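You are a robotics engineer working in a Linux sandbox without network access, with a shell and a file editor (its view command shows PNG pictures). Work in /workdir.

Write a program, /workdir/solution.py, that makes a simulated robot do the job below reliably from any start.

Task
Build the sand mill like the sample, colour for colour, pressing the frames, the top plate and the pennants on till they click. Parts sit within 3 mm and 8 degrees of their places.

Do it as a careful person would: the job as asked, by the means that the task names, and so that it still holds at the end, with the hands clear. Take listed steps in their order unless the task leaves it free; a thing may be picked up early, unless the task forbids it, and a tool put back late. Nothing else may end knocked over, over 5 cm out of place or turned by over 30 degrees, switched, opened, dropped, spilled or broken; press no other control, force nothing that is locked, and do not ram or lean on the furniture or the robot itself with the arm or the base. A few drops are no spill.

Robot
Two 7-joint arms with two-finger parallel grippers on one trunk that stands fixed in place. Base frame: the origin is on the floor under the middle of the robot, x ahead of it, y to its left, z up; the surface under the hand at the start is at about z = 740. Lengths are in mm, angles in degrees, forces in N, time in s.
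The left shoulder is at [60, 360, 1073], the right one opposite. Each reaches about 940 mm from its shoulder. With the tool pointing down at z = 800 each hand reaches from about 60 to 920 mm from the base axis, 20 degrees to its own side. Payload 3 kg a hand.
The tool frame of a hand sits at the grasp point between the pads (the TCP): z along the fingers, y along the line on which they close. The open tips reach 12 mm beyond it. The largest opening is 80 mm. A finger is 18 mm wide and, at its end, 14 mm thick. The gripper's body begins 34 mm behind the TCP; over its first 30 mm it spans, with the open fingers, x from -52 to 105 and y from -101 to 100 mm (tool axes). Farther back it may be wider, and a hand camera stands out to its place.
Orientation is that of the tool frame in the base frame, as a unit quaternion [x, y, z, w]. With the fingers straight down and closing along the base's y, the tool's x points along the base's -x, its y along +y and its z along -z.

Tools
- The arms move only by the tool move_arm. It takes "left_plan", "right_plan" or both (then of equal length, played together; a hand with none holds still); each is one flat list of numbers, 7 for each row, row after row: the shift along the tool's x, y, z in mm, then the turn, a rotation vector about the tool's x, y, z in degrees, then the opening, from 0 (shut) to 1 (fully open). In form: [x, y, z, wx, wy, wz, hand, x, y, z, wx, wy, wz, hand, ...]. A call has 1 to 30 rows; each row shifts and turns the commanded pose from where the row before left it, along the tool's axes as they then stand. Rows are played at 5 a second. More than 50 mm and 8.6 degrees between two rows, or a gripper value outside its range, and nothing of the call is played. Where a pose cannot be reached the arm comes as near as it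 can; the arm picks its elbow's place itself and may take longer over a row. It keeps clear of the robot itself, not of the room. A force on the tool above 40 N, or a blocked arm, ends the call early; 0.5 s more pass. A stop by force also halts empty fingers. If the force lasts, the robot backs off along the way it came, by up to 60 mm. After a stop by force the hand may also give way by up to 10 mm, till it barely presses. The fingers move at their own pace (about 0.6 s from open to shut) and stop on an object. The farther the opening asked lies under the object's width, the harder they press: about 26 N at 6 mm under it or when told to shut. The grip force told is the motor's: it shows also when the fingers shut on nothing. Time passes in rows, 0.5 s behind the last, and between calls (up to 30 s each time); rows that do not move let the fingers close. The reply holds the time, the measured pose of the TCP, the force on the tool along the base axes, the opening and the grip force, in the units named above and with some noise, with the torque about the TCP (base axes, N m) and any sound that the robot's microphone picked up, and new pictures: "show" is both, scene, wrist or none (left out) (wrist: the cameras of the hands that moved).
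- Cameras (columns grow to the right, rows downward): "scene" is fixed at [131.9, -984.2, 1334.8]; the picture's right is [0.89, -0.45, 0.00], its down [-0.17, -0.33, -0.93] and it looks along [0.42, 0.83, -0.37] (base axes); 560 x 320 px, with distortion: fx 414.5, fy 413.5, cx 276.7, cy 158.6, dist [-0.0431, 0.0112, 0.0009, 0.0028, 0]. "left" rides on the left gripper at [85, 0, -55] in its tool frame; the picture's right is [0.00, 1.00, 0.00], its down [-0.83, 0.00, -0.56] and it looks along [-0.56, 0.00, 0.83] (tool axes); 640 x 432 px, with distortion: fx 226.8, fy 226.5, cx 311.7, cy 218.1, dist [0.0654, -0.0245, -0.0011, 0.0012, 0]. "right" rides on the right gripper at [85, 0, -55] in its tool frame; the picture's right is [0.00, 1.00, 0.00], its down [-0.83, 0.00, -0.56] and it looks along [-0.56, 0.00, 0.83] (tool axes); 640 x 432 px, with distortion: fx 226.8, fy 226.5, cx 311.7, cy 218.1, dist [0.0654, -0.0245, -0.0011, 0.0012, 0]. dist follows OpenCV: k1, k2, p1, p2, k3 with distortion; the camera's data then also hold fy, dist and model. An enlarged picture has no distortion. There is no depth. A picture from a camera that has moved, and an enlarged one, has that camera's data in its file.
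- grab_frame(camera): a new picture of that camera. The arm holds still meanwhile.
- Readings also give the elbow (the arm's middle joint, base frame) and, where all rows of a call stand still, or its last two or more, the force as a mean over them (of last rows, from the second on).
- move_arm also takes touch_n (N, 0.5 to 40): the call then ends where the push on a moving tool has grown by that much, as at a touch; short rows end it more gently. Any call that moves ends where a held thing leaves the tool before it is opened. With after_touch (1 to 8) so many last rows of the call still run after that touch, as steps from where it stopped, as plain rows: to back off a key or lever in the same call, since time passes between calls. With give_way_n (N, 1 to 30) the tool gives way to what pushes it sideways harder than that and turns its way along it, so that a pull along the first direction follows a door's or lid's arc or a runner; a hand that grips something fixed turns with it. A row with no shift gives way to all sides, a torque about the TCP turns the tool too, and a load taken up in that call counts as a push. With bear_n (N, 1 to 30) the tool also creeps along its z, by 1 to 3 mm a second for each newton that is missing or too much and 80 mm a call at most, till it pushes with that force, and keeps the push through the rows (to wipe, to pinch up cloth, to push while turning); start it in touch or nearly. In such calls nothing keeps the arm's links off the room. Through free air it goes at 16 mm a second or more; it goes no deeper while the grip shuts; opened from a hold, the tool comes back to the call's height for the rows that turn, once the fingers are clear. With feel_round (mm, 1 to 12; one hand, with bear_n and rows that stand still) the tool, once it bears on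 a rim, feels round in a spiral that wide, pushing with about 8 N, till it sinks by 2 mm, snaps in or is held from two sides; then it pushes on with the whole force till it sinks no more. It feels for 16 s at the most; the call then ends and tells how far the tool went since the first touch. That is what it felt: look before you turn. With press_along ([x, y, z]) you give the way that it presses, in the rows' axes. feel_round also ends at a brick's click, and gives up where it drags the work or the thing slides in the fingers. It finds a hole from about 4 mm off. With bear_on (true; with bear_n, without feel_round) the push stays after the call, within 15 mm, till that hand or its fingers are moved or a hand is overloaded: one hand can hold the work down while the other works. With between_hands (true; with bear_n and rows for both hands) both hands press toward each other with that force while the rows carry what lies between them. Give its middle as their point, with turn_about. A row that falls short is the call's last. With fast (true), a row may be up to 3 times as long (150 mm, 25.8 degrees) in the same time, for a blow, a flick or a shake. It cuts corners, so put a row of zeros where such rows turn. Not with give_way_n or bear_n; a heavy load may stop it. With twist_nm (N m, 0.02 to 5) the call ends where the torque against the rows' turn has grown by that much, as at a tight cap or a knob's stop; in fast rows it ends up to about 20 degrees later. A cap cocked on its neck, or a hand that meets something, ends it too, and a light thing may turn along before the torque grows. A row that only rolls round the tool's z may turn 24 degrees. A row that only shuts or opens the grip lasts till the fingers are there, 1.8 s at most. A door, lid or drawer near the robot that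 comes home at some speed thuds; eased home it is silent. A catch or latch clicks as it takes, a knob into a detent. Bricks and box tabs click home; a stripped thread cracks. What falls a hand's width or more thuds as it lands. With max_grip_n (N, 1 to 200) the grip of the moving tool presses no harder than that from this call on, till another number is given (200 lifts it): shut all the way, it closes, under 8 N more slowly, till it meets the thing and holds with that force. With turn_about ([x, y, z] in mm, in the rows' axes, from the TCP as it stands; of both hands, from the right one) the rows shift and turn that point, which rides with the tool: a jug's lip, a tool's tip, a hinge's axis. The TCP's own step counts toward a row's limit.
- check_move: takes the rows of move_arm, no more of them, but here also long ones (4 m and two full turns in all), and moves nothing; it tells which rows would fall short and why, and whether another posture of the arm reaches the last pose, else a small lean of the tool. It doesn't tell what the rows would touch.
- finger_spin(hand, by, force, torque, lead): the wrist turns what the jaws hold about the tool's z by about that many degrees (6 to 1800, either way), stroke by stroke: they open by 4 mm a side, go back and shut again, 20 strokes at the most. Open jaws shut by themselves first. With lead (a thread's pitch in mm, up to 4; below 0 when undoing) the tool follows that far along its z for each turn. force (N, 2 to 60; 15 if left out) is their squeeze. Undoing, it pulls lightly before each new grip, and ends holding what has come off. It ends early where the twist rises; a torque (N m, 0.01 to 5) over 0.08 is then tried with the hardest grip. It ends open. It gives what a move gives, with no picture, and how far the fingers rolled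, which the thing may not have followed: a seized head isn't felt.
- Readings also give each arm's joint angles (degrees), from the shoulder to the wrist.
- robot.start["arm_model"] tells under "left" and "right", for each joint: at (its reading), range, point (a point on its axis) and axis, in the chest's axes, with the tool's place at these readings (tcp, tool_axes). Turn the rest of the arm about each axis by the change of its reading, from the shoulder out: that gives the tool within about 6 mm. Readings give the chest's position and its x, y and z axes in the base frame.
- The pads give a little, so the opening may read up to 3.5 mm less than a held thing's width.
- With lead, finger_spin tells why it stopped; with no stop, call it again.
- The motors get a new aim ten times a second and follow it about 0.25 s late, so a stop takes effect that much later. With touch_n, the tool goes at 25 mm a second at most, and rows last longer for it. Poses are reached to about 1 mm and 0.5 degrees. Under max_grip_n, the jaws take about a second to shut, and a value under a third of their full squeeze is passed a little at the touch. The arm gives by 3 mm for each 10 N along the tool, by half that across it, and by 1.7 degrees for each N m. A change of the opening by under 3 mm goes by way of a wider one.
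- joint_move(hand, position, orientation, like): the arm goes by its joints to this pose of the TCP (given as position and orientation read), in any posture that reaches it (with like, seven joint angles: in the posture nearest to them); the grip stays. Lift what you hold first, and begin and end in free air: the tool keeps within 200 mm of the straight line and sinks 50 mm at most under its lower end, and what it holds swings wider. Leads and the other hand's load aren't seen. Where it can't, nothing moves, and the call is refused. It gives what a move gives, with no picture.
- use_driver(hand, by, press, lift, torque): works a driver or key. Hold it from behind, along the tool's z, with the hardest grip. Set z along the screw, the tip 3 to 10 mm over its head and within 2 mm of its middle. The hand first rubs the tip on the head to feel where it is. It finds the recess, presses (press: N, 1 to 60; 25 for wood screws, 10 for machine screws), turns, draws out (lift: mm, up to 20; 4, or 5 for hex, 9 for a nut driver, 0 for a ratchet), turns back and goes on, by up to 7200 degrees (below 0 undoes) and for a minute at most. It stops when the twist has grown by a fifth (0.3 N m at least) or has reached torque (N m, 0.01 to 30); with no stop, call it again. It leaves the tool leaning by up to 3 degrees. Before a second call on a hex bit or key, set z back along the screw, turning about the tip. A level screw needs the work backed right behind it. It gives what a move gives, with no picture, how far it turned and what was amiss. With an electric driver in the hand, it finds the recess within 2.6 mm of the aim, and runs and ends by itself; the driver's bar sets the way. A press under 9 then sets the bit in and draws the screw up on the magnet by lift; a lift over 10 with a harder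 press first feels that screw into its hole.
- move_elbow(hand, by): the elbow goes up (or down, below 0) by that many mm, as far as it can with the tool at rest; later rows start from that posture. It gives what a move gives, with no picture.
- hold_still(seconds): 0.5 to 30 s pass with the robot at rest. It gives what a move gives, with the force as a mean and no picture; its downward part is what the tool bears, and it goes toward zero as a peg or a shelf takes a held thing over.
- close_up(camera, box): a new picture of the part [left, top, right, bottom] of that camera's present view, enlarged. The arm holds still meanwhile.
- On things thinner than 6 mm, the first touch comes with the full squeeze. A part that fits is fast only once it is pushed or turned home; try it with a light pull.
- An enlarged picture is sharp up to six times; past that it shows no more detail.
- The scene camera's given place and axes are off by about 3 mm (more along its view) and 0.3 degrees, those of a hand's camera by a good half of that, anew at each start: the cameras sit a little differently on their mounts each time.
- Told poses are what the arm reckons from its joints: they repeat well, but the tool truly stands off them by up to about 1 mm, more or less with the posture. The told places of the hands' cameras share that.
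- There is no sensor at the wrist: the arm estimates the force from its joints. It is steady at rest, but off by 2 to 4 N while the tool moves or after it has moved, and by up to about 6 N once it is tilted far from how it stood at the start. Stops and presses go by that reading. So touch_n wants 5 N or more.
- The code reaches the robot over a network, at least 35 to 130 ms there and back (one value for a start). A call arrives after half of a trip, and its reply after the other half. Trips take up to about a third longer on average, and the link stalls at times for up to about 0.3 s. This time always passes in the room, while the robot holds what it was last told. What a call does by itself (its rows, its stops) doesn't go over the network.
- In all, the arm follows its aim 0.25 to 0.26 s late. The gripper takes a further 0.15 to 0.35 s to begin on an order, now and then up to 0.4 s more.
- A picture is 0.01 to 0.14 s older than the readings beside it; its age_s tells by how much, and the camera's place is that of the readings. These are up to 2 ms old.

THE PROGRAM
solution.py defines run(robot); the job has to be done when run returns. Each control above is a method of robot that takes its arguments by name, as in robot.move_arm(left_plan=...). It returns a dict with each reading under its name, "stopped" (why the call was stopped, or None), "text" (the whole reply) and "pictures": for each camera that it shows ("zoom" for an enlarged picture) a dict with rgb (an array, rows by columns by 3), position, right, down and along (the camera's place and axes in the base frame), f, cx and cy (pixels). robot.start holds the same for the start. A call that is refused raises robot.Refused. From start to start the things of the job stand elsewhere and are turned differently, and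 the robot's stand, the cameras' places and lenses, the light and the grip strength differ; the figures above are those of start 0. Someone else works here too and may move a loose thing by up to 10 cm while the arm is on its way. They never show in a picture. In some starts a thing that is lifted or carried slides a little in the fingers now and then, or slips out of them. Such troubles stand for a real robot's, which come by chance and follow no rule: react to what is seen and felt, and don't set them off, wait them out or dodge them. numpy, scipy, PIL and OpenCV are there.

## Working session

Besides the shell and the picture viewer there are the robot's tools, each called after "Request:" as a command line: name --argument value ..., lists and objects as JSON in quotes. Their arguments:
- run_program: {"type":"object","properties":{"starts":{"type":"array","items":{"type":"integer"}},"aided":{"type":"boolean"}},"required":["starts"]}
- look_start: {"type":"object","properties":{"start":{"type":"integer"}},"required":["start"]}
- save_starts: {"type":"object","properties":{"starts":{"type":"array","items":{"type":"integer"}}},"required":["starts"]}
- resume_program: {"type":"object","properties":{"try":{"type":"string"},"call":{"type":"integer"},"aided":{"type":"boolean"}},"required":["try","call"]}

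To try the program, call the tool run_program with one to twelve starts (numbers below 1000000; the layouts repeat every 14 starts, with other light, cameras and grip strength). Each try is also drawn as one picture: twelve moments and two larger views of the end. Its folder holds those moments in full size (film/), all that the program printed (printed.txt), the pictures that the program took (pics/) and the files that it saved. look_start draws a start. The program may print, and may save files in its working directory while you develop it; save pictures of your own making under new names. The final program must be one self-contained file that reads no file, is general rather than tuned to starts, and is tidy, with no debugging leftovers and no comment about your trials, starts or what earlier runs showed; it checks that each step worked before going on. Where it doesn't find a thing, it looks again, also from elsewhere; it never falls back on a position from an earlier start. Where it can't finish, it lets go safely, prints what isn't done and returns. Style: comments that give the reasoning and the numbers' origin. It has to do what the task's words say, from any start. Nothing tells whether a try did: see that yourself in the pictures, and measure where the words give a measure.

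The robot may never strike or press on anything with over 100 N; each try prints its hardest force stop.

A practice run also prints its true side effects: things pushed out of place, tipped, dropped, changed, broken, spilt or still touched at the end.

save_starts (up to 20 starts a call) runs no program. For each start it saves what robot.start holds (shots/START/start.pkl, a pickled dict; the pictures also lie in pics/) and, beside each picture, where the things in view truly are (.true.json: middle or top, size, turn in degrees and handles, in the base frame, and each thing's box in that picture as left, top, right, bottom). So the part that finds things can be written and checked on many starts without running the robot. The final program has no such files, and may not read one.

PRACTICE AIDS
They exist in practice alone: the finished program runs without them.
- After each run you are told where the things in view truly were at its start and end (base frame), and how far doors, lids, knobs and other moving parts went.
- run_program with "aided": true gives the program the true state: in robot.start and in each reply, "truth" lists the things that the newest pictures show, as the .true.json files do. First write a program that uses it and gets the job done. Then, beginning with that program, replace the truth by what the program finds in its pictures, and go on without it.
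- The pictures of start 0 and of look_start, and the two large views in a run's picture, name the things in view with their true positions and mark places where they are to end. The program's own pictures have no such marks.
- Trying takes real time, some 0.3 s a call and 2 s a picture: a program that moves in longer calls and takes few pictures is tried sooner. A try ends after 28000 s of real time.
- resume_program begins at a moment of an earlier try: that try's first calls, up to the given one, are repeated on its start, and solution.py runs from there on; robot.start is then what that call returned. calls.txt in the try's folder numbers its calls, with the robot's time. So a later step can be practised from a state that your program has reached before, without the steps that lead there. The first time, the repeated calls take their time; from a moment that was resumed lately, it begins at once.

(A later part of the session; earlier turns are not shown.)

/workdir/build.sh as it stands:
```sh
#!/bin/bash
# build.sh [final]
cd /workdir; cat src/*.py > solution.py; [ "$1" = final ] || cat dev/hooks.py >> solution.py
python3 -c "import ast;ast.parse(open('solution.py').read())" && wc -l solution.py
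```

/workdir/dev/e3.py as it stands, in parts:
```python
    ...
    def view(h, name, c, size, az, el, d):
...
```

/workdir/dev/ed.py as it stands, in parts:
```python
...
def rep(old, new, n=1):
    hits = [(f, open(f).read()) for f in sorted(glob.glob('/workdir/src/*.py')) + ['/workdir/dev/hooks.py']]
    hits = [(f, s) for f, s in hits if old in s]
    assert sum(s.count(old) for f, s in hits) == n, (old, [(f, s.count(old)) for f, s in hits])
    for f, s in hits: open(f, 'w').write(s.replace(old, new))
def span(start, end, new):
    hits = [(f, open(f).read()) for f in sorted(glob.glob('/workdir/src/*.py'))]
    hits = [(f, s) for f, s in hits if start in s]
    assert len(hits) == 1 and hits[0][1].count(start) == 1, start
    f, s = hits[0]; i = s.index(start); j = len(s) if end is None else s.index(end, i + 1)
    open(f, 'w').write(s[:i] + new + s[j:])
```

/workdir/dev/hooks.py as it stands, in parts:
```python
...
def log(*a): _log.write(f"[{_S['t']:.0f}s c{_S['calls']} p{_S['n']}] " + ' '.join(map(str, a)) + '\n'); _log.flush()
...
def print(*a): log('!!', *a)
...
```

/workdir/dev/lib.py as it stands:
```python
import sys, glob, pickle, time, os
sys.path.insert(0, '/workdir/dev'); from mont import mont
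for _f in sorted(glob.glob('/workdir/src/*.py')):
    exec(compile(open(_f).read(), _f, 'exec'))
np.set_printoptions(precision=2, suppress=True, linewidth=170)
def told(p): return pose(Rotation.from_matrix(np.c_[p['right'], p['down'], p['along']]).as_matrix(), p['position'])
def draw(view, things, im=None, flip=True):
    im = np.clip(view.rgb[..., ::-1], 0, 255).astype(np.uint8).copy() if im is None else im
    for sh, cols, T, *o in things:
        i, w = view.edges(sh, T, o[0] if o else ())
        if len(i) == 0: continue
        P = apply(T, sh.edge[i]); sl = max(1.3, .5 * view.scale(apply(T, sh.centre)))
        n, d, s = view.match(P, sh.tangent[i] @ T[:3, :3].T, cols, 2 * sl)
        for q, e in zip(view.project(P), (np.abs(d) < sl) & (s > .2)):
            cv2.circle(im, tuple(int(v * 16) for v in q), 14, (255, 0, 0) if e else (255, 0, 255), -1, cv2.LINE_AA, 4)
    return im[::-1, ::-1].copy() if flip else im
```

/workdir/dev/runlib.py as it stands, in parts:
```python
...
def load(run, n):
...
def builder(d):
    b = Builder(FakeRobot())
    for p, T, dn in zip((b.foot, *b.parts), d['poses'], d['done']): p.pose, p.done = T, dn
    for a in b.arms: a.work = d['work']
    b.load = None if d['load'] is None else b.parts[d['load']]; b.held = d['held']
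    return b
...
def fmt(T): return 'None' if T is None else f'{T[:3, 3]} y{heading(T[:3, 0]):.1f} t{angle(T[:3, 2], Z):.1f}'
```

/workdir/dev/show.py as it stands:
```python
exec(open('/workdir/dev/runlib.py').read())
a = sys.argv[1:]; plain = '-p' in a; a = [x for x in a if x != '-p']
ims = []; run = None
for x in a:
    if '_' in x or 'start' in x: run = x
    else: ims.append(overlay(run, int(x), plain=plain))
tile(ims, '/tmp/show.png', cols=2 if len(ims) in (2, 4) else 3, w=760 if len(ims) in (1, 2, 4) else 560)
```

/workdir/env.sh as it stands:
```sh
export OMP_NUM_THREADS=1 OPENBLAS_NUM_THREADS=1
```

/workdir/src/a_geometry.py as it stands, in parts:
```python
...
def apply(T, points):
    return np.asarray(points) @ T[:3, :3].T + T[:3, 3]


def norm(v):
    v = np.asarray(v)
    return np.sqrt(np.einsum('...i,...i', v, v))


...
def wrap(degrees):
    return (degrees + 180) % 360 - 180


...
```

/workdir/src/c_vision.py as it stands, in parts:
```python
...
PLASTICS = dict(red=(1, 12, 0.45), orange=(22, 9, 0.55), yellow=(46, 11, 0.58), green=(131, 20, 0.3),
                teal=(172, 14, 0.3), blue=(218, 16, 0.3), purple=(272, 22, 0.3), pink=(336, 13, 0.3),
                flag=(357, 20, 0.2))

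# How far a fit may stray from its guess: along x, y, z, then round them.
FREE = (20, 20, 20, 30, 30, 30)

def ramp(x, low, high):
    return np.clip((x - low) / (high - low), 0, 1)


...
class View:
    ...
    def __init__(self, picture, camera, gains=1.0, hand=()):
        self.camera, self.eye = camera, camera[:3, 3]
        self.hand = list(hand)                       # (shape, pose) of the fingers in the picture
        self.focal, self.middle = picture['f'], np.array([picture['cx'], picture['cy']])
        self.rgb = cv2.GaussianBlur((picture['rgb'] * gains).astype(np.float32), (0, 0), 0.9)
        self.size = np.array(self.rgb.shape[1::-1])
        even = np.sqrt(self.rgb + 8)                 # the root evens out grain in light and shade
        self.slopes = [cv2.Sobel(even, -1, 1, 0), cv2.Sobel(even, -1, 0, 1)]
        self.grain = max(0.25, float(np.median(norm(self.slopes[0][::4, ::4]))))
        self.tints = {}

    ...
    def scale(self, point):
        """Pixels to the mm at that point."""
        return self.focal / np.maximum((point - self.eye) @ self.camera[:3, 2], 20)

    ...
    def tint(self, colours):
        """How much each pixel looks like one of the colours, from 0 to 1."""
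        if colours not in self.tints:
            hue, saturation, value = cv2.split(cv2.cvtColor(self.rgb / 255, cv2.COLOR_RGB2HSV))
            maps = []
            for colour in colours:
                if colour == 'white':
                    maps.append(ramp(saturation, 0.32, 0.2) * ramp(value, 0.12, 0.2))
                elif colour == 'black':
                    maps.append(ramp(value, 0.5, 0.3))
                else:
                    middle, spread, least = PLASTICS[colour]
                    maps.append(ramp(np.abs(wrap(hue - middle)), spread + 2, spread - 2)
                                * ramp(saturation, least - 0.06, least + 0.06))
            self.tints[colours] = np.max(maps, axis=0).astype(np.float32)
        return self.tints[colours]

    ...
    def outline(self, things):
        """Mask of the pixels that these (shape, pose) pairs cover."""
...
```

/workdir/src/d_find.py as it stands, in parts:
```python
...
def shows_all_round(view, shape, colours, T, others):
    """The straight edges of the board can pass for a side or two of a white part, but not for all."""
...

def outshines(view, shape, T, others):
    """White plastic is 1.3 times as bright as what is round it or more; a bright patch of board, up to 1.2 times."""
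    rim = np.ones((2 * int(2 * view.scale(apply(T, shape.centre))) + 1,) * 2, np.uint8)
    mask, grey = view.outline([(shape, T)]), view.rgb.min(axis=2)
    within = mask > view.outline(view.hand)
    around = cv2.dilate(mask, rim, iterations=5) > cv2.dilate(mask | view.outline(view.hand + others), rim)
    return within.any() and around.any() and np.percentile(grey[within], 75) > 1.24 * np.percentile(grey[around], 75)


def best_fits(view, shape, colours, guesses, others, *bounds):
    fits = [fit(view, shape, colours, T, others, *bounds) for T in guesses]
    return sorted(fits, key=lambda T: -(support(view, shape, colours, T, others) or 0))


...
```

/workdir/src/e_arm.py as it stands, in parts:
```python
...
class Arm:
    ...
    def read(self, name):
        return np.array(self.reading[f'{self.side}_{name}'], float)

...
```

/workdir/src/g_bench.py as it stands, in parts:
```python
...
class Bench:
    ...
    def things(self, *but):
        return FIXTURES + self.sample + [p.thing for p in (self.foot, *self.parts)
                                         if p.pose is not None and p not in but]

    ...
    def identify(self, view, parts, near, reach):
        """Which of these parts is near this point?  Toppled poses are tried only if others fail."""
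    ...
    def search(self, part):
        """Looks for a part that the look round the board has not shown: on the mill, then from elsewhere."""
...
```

View /tmp/show.png

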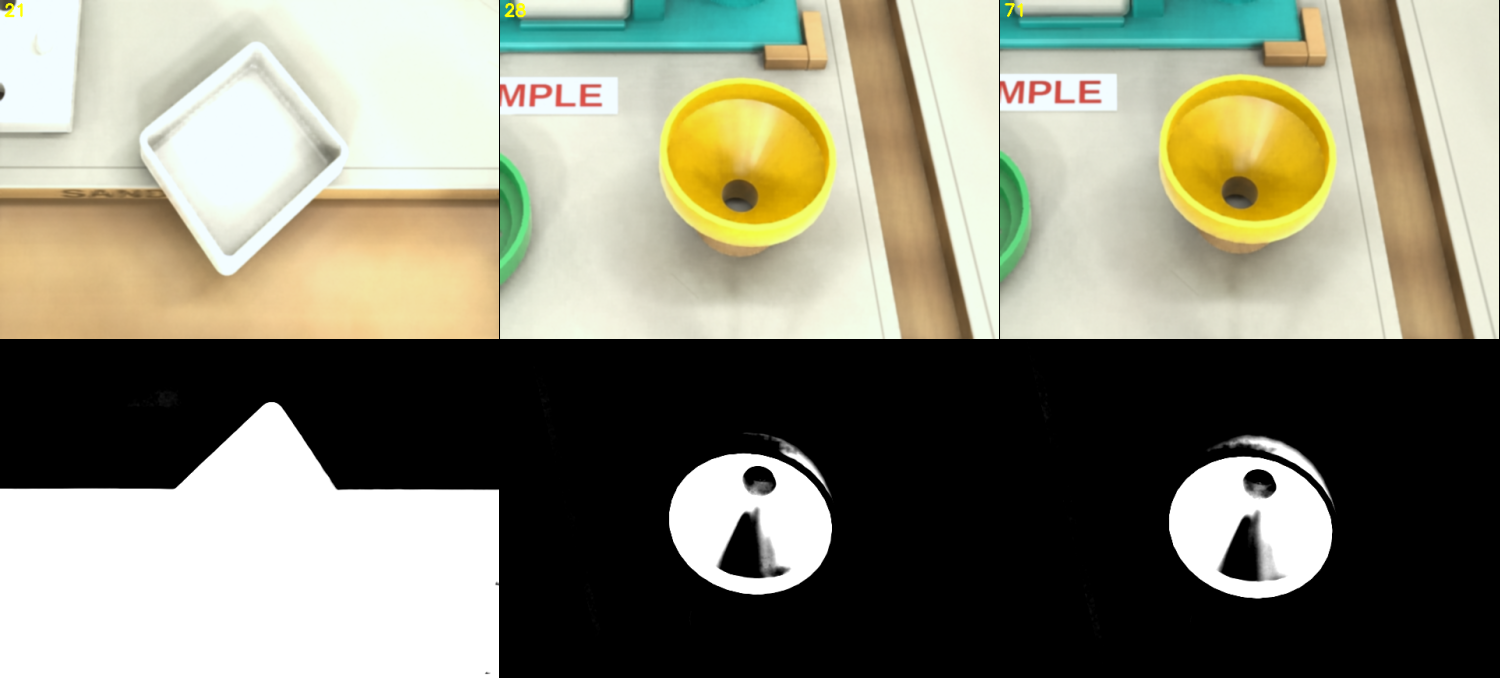

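```bash
cd /workdir && . ./env.sh && cat dev/ed.py && python3 - <<'E'
exec(open('dev/ed.py').read())
rep("""                flag=(357, 20, 0.2))
""", """                flag=(357, 20, 0.2))
# In light that is too much for the camera its red tops out first, which shifts and dulls the warm colours.
OVERLIT = dict(orange=(34, 6, 0.55), yellow=(61, 7, 0.3), pink=(316, 10, 0.2))
""")
rep("""        self.size = np.array(self.rgb.shape[1::-1])
""", """        self.full = 255 * np.ones(3) * gains         # where each channel tops out
        self.size = np.array(self.rgb.shape[1::-1])
""")
span("""        if colours not in self.tints:
            hue, sat""", """        return self.tints[colours]""", """        def like(middle, spread, least):
            return (ramp(np.abs(wrap(hue - middle)), spread + 2, spread - 2)
                    * ramp(saturation, least - 0.06, least + 0.06))

        if colours not in self.tints:
            hue, saturation, value = cv2.split(cv2.cvtColor(self.rgb / 255, cv2.COLOR_RGB2HSV))
            maps = [like(*OVERLIT[colour]) * ramp(self.rgb[..., 0] / self.full[0], 0.94, 0.97)
                    for colour in colours if colour in OVERLIT]
            for colour in colours:
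                if colour == 'white':
                    maps.append(ramp(saturation, 0.32, 0.2) * ramp(value, 0.12, 0.2))
                elif colour == 'black':
                    maps.append(ramp(value, 0.5, 0.3))
                else:
                    maps.append(like(*PLASTICS[colour]))
            self.tints[colours] = np.max(maps, axis=0).astype(np.float32)
""")
span('''def outshines(''', '''def best_fits(''', '''def outshines(view, shape, T, others):
    """White plastic is 1.3 times as bright as what is round it, or tops out; a patch of board, up to 1.2 times."""
    rim = np.ones((2 * int(2 * view.scale(apply(T, shape.centre))) + 1,) * 2, np.uint8)
    mask, grey = view.outline([(shape, T)]), view.rgb.min(axis=2)
    within = grey[mask > view.outline(view.hand)]
    around = grey[cv2.dilate(mask, rim, iterations=5) > cv2.dilate(mask | view.outline(view.hand + others), rim)]
    if not len(within) or not len(around):
        return False
    within, around = np.percentile(within, 75), np.percentile(around, 75)
    return within > np.clip(0.97 * view.full.min(), 1.05 * around, 1.24 * around)


''')
E
sed -n '/def tint/,/def strength/p' src/c_vision.py; ./build.sh; python3 /tmp/t6.py
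```

```text
import glob
def rep(old, new, n=1):
    hits = [(f, open(f).read()) for f in sorted(glob.glob('/workdir/src/*.py')) + ['/workdir/dev/hooks.py']]
    hits = [(f, s) for f, s in hits if old in s]
    assert sum(s.count(old) for f, s in hits) == n, (old, [(f, s.count(old)) for f, s in hits])
    for f, s in hits: open(f, 'w').write(s.replace(old, new))
def span(start, end, new):
    hits = [(f, open(f).read()) for f in sorted(glob.glob('/workdir/src/*.py'))]
    hits = [(f, s) for f, s in hits if start in s]
    assert len(hits) == 1 and hits[0][1].count(start) == 1, start
    f, s = hits[0]; i = s.index(start); j = len(s) if end is None else s.index(end, i + 1)
    open(f, 'w').write(s[:i] + new + s[j:])
    def tint(self, colours):
        """How much each pixel looks like one of the colours, from 0 to 1."""
        def like(middle, spread, least):
            return (ramp(np.abs(wrap(hue - middle)), spread + 2, spread - 2)
                    * ramp(saturation, least - 0.06, least + 0.06))

        if colours not in self.tints:
            hue, saturation, value = cv2.split(cv2.cvtColor(self.rgb / 255, cv2.COLOR_RGB2HSV))
            maps = [like(*OVERLIT[colour]) * ramp(self.rgb[..., 0] / self.full[0], 0.94, 0.97)
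                    for colour in colours if colour in OVERLIT]
            for colour in colours:
                if colour == 'white':
                    maps.append(ramp(saturation, 0.32, 0.2) * ramp(value, 0.12, 0.2))
                elif colour == 'black':
                    maps.append(ramp(value, 0.5, 0.3))
                else:
                    maps.append(like(*PLASTICS[colour]))
            self.tints[colours] = np.max(maps, axis=0).astype(np.float32)
        return self.tints[colours]

    def strength(self, slope):
2462 solution.py
[0.96 1.   1.05]
[0.96 1.   1.05]
[0.96 1.   1.05]
0.9158089095116514 1.0 0.649441768234369
[[43.92  0.42  0.74]
 [46.21  0.59  0.88]
 [47.25  0.82  0.95]
 [56.56  0.94  0.96]
 [64.07  1.    0.99]]
True True
243.68256 218.43103
```

```bash
cd /workdir && . ./env.sh && grep -n "identify" runs/039_start114/log.txt | cut -c1-170 | head -60
```

```text
3:[16s c19 p14]   identify [-50. 102.  15.] 35 -> red frame 0.78 [-20.1  96.6  -0.7] y-0.3 t0.0 err[-1.5 -0.8 -0.7] 1.8s
4:[16s c20 p15]   identify [-20.  97.  28.] 12 -> red frame 0.83 [-20.7  96.8  -0.3] y-0.2 t0.0 err[-2.1 -0.6 -0.3] 0.8s
5:[16s c20 p15]   identify [-140.    3.   15.] 35 -> orange wheel 0.73 [-128.1    1.5   17.8] y-0.4 t1.1 err[-0.9 -1.6 -0.2] 0.6s
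6:[16s c21 p16]   identify [-128.    1.   18.] 12 -> orange wheel 0.80 [-128.9    1.8   18.1] y179.7 t58.4 err[-1.7 -1.3  0.1] 0.6s
7:[16s c21 p16]   identify [136. -39.  15.] 35 -> green sieve 0.62 [136.5 -34.   -0.1] y9.6 t0.0 err[-1.1 -0.4  0.4] 1.3s
8:[16s c22 p17]   identify [136. -34.   8.] 12 -> green sieve 0.77 [135.9 -33.9   0.4] y-0.2 t0.0 err[-1.7 -0.3  0.9] 0.5s
9:[16s c22 p17]   identify [-131.  133.   15.] 35 -> blue frame 0.76 [-127.8  128.4   -0.6] y120.1 t0.0 err[-1.4 -1.7 -0.6] 0.5s
10:[16s c23 p18]   identify [-128.  128.   28.] 12 -> blue frame 0.77 [-128.6  128.3    0. ] y120.3 t0.0 err[-2.2 -1.8  0. ] 0.9s
11:[16s c23 p18]   identify [ 123. -149.   15.] 35 -> purple pail 0.62 [ 120.9 -149.9  -11.9] y19.3 t0.0 err[-0.9 -0.4  0.1] 0.3s
12:[16s c24 p19]   identify [ 121. -150.    2.] 12 -> purple pail 0.65 [ 120.5 -149.6  -11.8] y-1.3 t0.0 err[-1.3 -0.1  0.2] 0.3s
13:[16s c24 p19]   identify [-109.  -90.   15.] 35 -> white top plate 0.93 [-85.6 -85.3  -0.6] y-0.1 t0.0 err[-0.9 -1.2 -0.6] 2.2s
14:[16s c25 p20]   identify [-86. -85.   8.] 12 -> white top plate 0.93 [-86.1 -85.4  -0. ] y-0.1 t0.0 err[-1.3 -1.2 -0. ] 0.6s
15:[16s c25 p20]   identify [  19. -133.   15.] 35 -> white pan 0.75 [  22.5 -117.7   -0. ] y127.5 t0.0 err[-0.5 -0.9 -0. ] 1.5s
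16:[16s c26 p21]   identify [  23. -118.    8.] 12 -> white pan 0.76 [  21.9 -117.6   -0. ] y127.5 t0.0 err[-1.2 -0.7 -0. ] 0.7s
17:[16s c26 p21]   identify [ 64. 115.  15.] 35 -> red pennant 0.73 [ 61.1 110.4  -0. ] y75.2 t0.0 err[-1.7 -1.9  0.1] 2.0s
18:[16s c27 p22]   identify [ 63. 117.  30.] 12 -> red pennant 0.70 [ 60.2 111.    0. ] y73.8 t0.0 err[-2.4 -1.3  0.2] 1.4s
19:[16s c27 p22]   identify [-132. -172.   15.] 35 -> white pan 0.87 [-135.  -171.5   18.1] y-178.7 t96.5 err[-158.   -62.5    9.2] 8.6s
20:[16s c28 p23]   identify [-135. -179.   17.] 12 -> white pan 0.64 [-138.3 -187.6   17.8] y168.8 t83.4 err[-161.3  -62.8   10.7] 1.6s
21:[16s c28 p23]   identify [-85.  34.  15.] 35 -> red pennant 0.54 [-56.2  48.5   4.9] y-86.9 t48.3 err[-119.7  -52.4    0.1] 7.8s
22:[16s c29 p24]   identify [-55.  66.  30.] 12 -> red pennant 0.46 [-65.4  76.7   7.1] y-141.2 t62.5 err[-111.3  -59.4   -5.2] 5.2s
24:[58s c32 p26]   identify [241. -84.  15.] 35 -> red pennant 0.79 [226.5 -96.8   0.1] y0.1 t0.0 err[-1.8 -0.6  0.2] 1.3s
25:[58s c33 p27]   identify [233. -97.  30.] 12 -> red pennant 0.85 [226.4 -96.6   0.2] y-0.1 t0.0 err[-1.9 -0.4  0.3] 1.6s
26:[58s c33 p27]   identify [247.  -6.  15.] 35 -> yellow hopper 0.39 [230.6 -26.1  -0.1] y-11.8 t0.0 err[-2.   0.1 -1.1] 3.1s
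27:[58s c34 p28]   identify [231. -26.  20.] 12 -> yellow hopper 0.40 [230.6 -26.    0.1] y-11.2 t0.0 err[-2.   0.2 -0.9] 2.9s
28:[58s c34 p28]   identify [ 93. 100.  15.] 35 -> white pan 0.61 [100.2  87.7  16.8] y1.1 t44.9 err[ 77.2 210.2  14.4] 3.3s
29:[58s c35 p29]   identify [100.  93.  22.] 12 -> white pan 0.43 [ 98.9 100.4  27.1] y3.3 t135.0 err[ 75.8 211.7  13.4] 2.0s
30:[58s c35 p29]   identify [277. 148.  15.] 35 -> white pan 0.54 [243.8 137.6  60.2] y-93.4 t118.5 err[216.  259.6  48.3] 3.9s
31:[58s c36 p30]   identify [239. 143.  56.] 12 -> white pan 0.35 [239.2 120.9  61.5] y90.1 t85.9 err[216.4 245.7  54.1] 2.6s
32:[58s c36 p30]   identify [ 228. -161.   15.] 35 -> white pan 0.84 [ 255.6 -171.5   20.3] y-172.1 t95.1 err[232.6 -62.7  11.6] 3.8s
33:[58s c37 p31]   identify [ 256. -180.   20.] 12 -> white pan 0.67 [ 254.8 -187.2   13.7] y23.1 t84.9 err[231.8 -62.4   6.4] 1.7s
34:[89s c39 p32]   identify [-232.    2.   15.] 35 -> yellow wheel 0.75 [-228.6    2.2   18.3] y-0.1 t1.1 err[-1.4 -1.5  0.3] 1.0s
35:[89s c40 p33]   identify [-229.    2.   18.] 12 -> yellow wheel 0.70 [-228.1    3.    18.2] y179.7 t1.0 err[-0.9 -0.7  0.2] 0.6s
36:[89s c40 p33]   identify [-256.   62.   15.] 35 -> green frame 0.78 [-241.4   75.8   -1.4] y59.5 t0.0 err[-1.6 -1.  -1.4] 0.7s
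37:[89s c41 p34]   identify [-241.   76.   28.] 12 -> green frame 0.84 [-240.9   76.3   -0.5] y59.4 t0.0 err[-1.2 -0.5 -0.5] 0.8s
38:[89s c41 p34]   identify [-205.  -81.   15.] 35 -> pink wheel 0.67 [-205.9  -80.6   18.4] y-0.1 t1.2 err[-1.2 -1.2  0.4] 0.5s
39:[89s c42 p35]   identify [-206.  -81.   18.] 12 -> pink wheel 0.72 [-205.4  -79.8   18.3] y179.8 t1.7 err[-0.7 -0.4  0.3] 0.6s
40:[89s c42 p35]   identify [-279. -169.   15.] 35 -> white pan 0.74 [-302.2 -161.6   61.9] y-8.4 t135.1 err[-319.6  -44.5   48.2] 3.1s
41:[89s c43 p36]   identify [-297. -161.   56.] 12 -> white pan 0.53 [-285.8 -158.6   58. ] y84.5 t89.7 err[-316.8  -41.    50. ] 1.5s
42:[89s c43 p36]   identify [-204. -170.   15.] 35 -> white pan 0.88 [-189.7 -170.1   18.9] y-172.1 t94.4 err[-212.8  -61.2   10.3] 2.7s
43:[89s c44 p37]   identify [-190. -178.   18.] 12 -> white pan 0.71 [-188.7 -190.2   71.8] y40.9 t84.8 err[-211.7  -65.4   64.5] 1.7s
44:[89s c44 p37]   identify [-97.  33.  15.] 35 -> white pan 0.54 [-63.8  35.   19.8] y110.4 t50.2 err[-86.8 158.1  16.9] 3.0s
45:[89s c45 p38]   identify [-64.  41.  25.] 12 -> white pan 0.48 [-58.7  38.9  16.5] y87.0 t50.3 err[-81.7 161.9  13.6] 1.5s
46:[89s c45 p38]   identify [-287.  -98.   15.] 35 -> white pan 0.55 [-319.1 -102.6   19. ] y84.8 t141.4 err[-337.2   15.3    4.7] 2.7s
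47:[89s c46 p39]   identify [-314. -102.   13.] 12 -> white pan 0.49 [-301.5 -103.8   18.7] y85.0 t97.3 err[-332.4   14.     9.6] 1.5s
48:[89s c46 p39]   identify [-292.   42.   15.] 35 -> white pan 0.60 [-308.6    8.3   14.1] y178.5 t108.3 err[-324.   125.1    3.6] 2.6s
49:[89s c47 p40]   identify [-301.    8.   12.] 12 -> white pan 0.60 [-306.1    3.7   21. ] y120.5 t108.2 err[-321.6  120.5   10.5] 1.5s
50:[119s c49 p41]   identify [-21.   0.  40.] 35 -> white pan 0.34 [-34.6  57.2  31. ] y-94.1 t143.8 err[-57.6 169.4  16.6] 3.1s
51:[119s c50 p42]   identify [-35.  53.  25.] 12 -> white pan 0.38 [-30.6  36.   46.7] y-87.8 t143.8 err[-53.7 148.1  32.2] 1.7s
55:[135s c58 p46]   identify [  15. -131.   15.] 35 -> white pan 0.65 [  17.8 -116.6    4.1] y39.4 t5.1 err[-5.  -0.4  4. ] 0.6s
56:[135s c59 p47]   identify [  18. -117.   12.] 12 -> white pan 0.60 [  24.9 -118.4    0.3] y126.8 t0.0 err[ 1.8 -1.5  0.3] 0.6s
57:[135s c59 p47]   identify [-135. -156.   15.] 35 -> white pan 0.54 [-114.  -152.5   53.3] y102.0 t23.2 err[-138.9  -38.2   52.7] 3.0s
58:[135s c60 p48]   identify [-116. -155.   61.] 12 -> white pan 0.60 [-122.9 -155.1   78.1] y-162.5 t117.3 err[-146.   -31.2   66.5] 2.0s
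59:[135s c60 p48]   identify [ 87. 106.  15.] 35 -> white pan 0.45 [81.8 76.5 15.6] y111.9 t34.0 err[ 63.1 194.1  14.3] 3.1s
60:[135s c61 p49]   identify [86. 77. 22.] 12 -> white pan 0.32 [82.9 76.9 15.7] y136.9 t31.2 err[ 63.9 194.3  14.5] 1.7s
61:[135s c61 p49]   identify [-97.  48.  15.] 35 -> white pan 0.42 [-71.6  35.1  82.2] y-119.4 t120.4 err[-94.2 145.   70.2] 3.6s
62:[135s c62 p50]   identify [-71.  28.  78.] 12 -> white pan 0.40 [-82.4  32.2  91.4] y-97.7 t119.4 err[-105.4  142.1   79.5] 2.1s
63:[156s c64 p51]   identify [  22. -136.   15.] 35 -> white pan 0.65 [  26.6 -112.6    5.7] y127.6 t23.9 err[4.1 1.  5. ] 0.6s
64:[156s c65 p52]   identify [  27. -116.   13.] 12 -> white pan 0.62 [  23.7 -117.4   -0.1] y127.3 t0.0 err[ 0.7 -0.5 -0.1] 0.7s
65:[160s c67 p53]   identify [-21.   0.  40.] 35 -> None 0.00 None  0.6s
69:[181s c83 p60]   identify [247.  -1.  15.] 35 -> yellow hopper 0.37 [231.9   6.7  44.5] y5.3 t168.1 err[-0.9 28.7  3.9] 1.5s
```

```bash
cd /workdir && . ./env.sh && cat > /tmp/t7.py <<'E'
exec(open('/workdir/dev/runlib.py').read())
import sys
run = sys.argv[1]
for line in open(f'runs/{run}/log.txt'):
    m = re.search(r'p(\d+)\]\s+identify \[(.*?)\] 12 -> (white pan|white top plate|red pennant) ([\d.]+) \[(.*?)\].*err\[(.*?)\]', line)
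    if not m or float(m[4]) < 0.4: continue
    v, d = load(run, int(m[1])); b = builder(d)
    part = [p for p in b.parts if str(p) == m[3]]; part = ([p for p in part if p.pose is None] + part)[0]
    near = np.array(m[2].split(), float)
    s, T, part = b.identify(v, [part], near, 12)
    o = b.things(part)
    print(m[1], m[3], m[4], '%.2f' % s, fmt(T), 'err %.0f' % norm(np.array(m[6].split(), float)), 'allround', shows_all_round(v, part.kind.shape, part.colours, T, o), 'outshines', outshines(v, part.kind.shape, T, o), 'grain %.2f' % v.grain)
E
python3 /tmp/t7.py 039_start114; python3 dev/show.py -p 039_start114 14 23 24 31 37 39
```

```text
20 white top plate 0.93 0.93 [-86.09 -85.4   -0.01] y-0.1 t0.0 err 2 allround True outshines True grain 0.25
21 white pan 0.76 0.76 [  21.88 -117.56   -0.02] y127.5 t0.0 err 1 allround True outshines True grain 0.25
22 red pennant 0.70 0.70 [ 60.22 110.93   0.1 ] y74.1 t0.0 err 3 allround True outshines True grain 0.25
23 white pan 0.64 0.72 [-135.8  -187.35   15.29] y159.8 t83.4 err 173 allround False outshines False grain 0.25
24 red pennant 0.46 0.29 [-68.15  49.84  29.43] y123.7 t112.4 err 126 allround False outshines False grain 0.25
27 red pennant 0.85 0.85 [226.4  -96.57   0.16] y-0.1 t0.0 err 2 allround True outshines False grain 0.25
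29 white pan 0.43 0.45 [99.9  95.35 32.13] y4.9 t135.0 err 225 allround True outshines False grain 0.25
31 white pan 0.67 0.67 [ 262.3  -171.61   18.51] y-1.6 t95.2 err 240 allround False outshines False grain 0.25
36 white pan 0.53 0.53 [-283.17 -160.13   64.48] y84.4 t88.5 err 323 allround False outshines False grain 0.25
37 white pan 0.71 0.69 [-183.04 -184.8    11.86] y41.8 t84.8 err 231 allround False outshines False grain 0.25
38 white pan 0.48 0.57 [-51.06  44.74  34.16] y-12.9 t129.8 err 182 allround False outshines False grain 0.26
39 white pan 0.49 0.49 [-301.45 -103.82   18.68] y85.0 t97.3 err 333 allround False outshines False grain 0.25
40 white pan 0.60 0.60 [-306.32    0.71   20.59] y56.1 t108.1 err 344 allround False outshines False grain 0.25
47 white pan 0.60 0.60 [  24.86 -118.38    0.3 ] y126.8 t0.0 err 2 allround True outshines False grain 0.25
48 white pan 0.60 0.60 [-122.93 -155.12   78.15] y-162.5 t117.3 err 163 allround False outshines False grain 0.25
50 white pan 0.40 0.46 [-121.37    6.31  118.42] y-1.1 t67.3 err 194 allround False outshines False grain 0.25
52 white pan 0.62 0.62 [  23.73 -117.37   -0.11] y127.3 t0.0 err 1 allround True outshines True grain 0.25
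```

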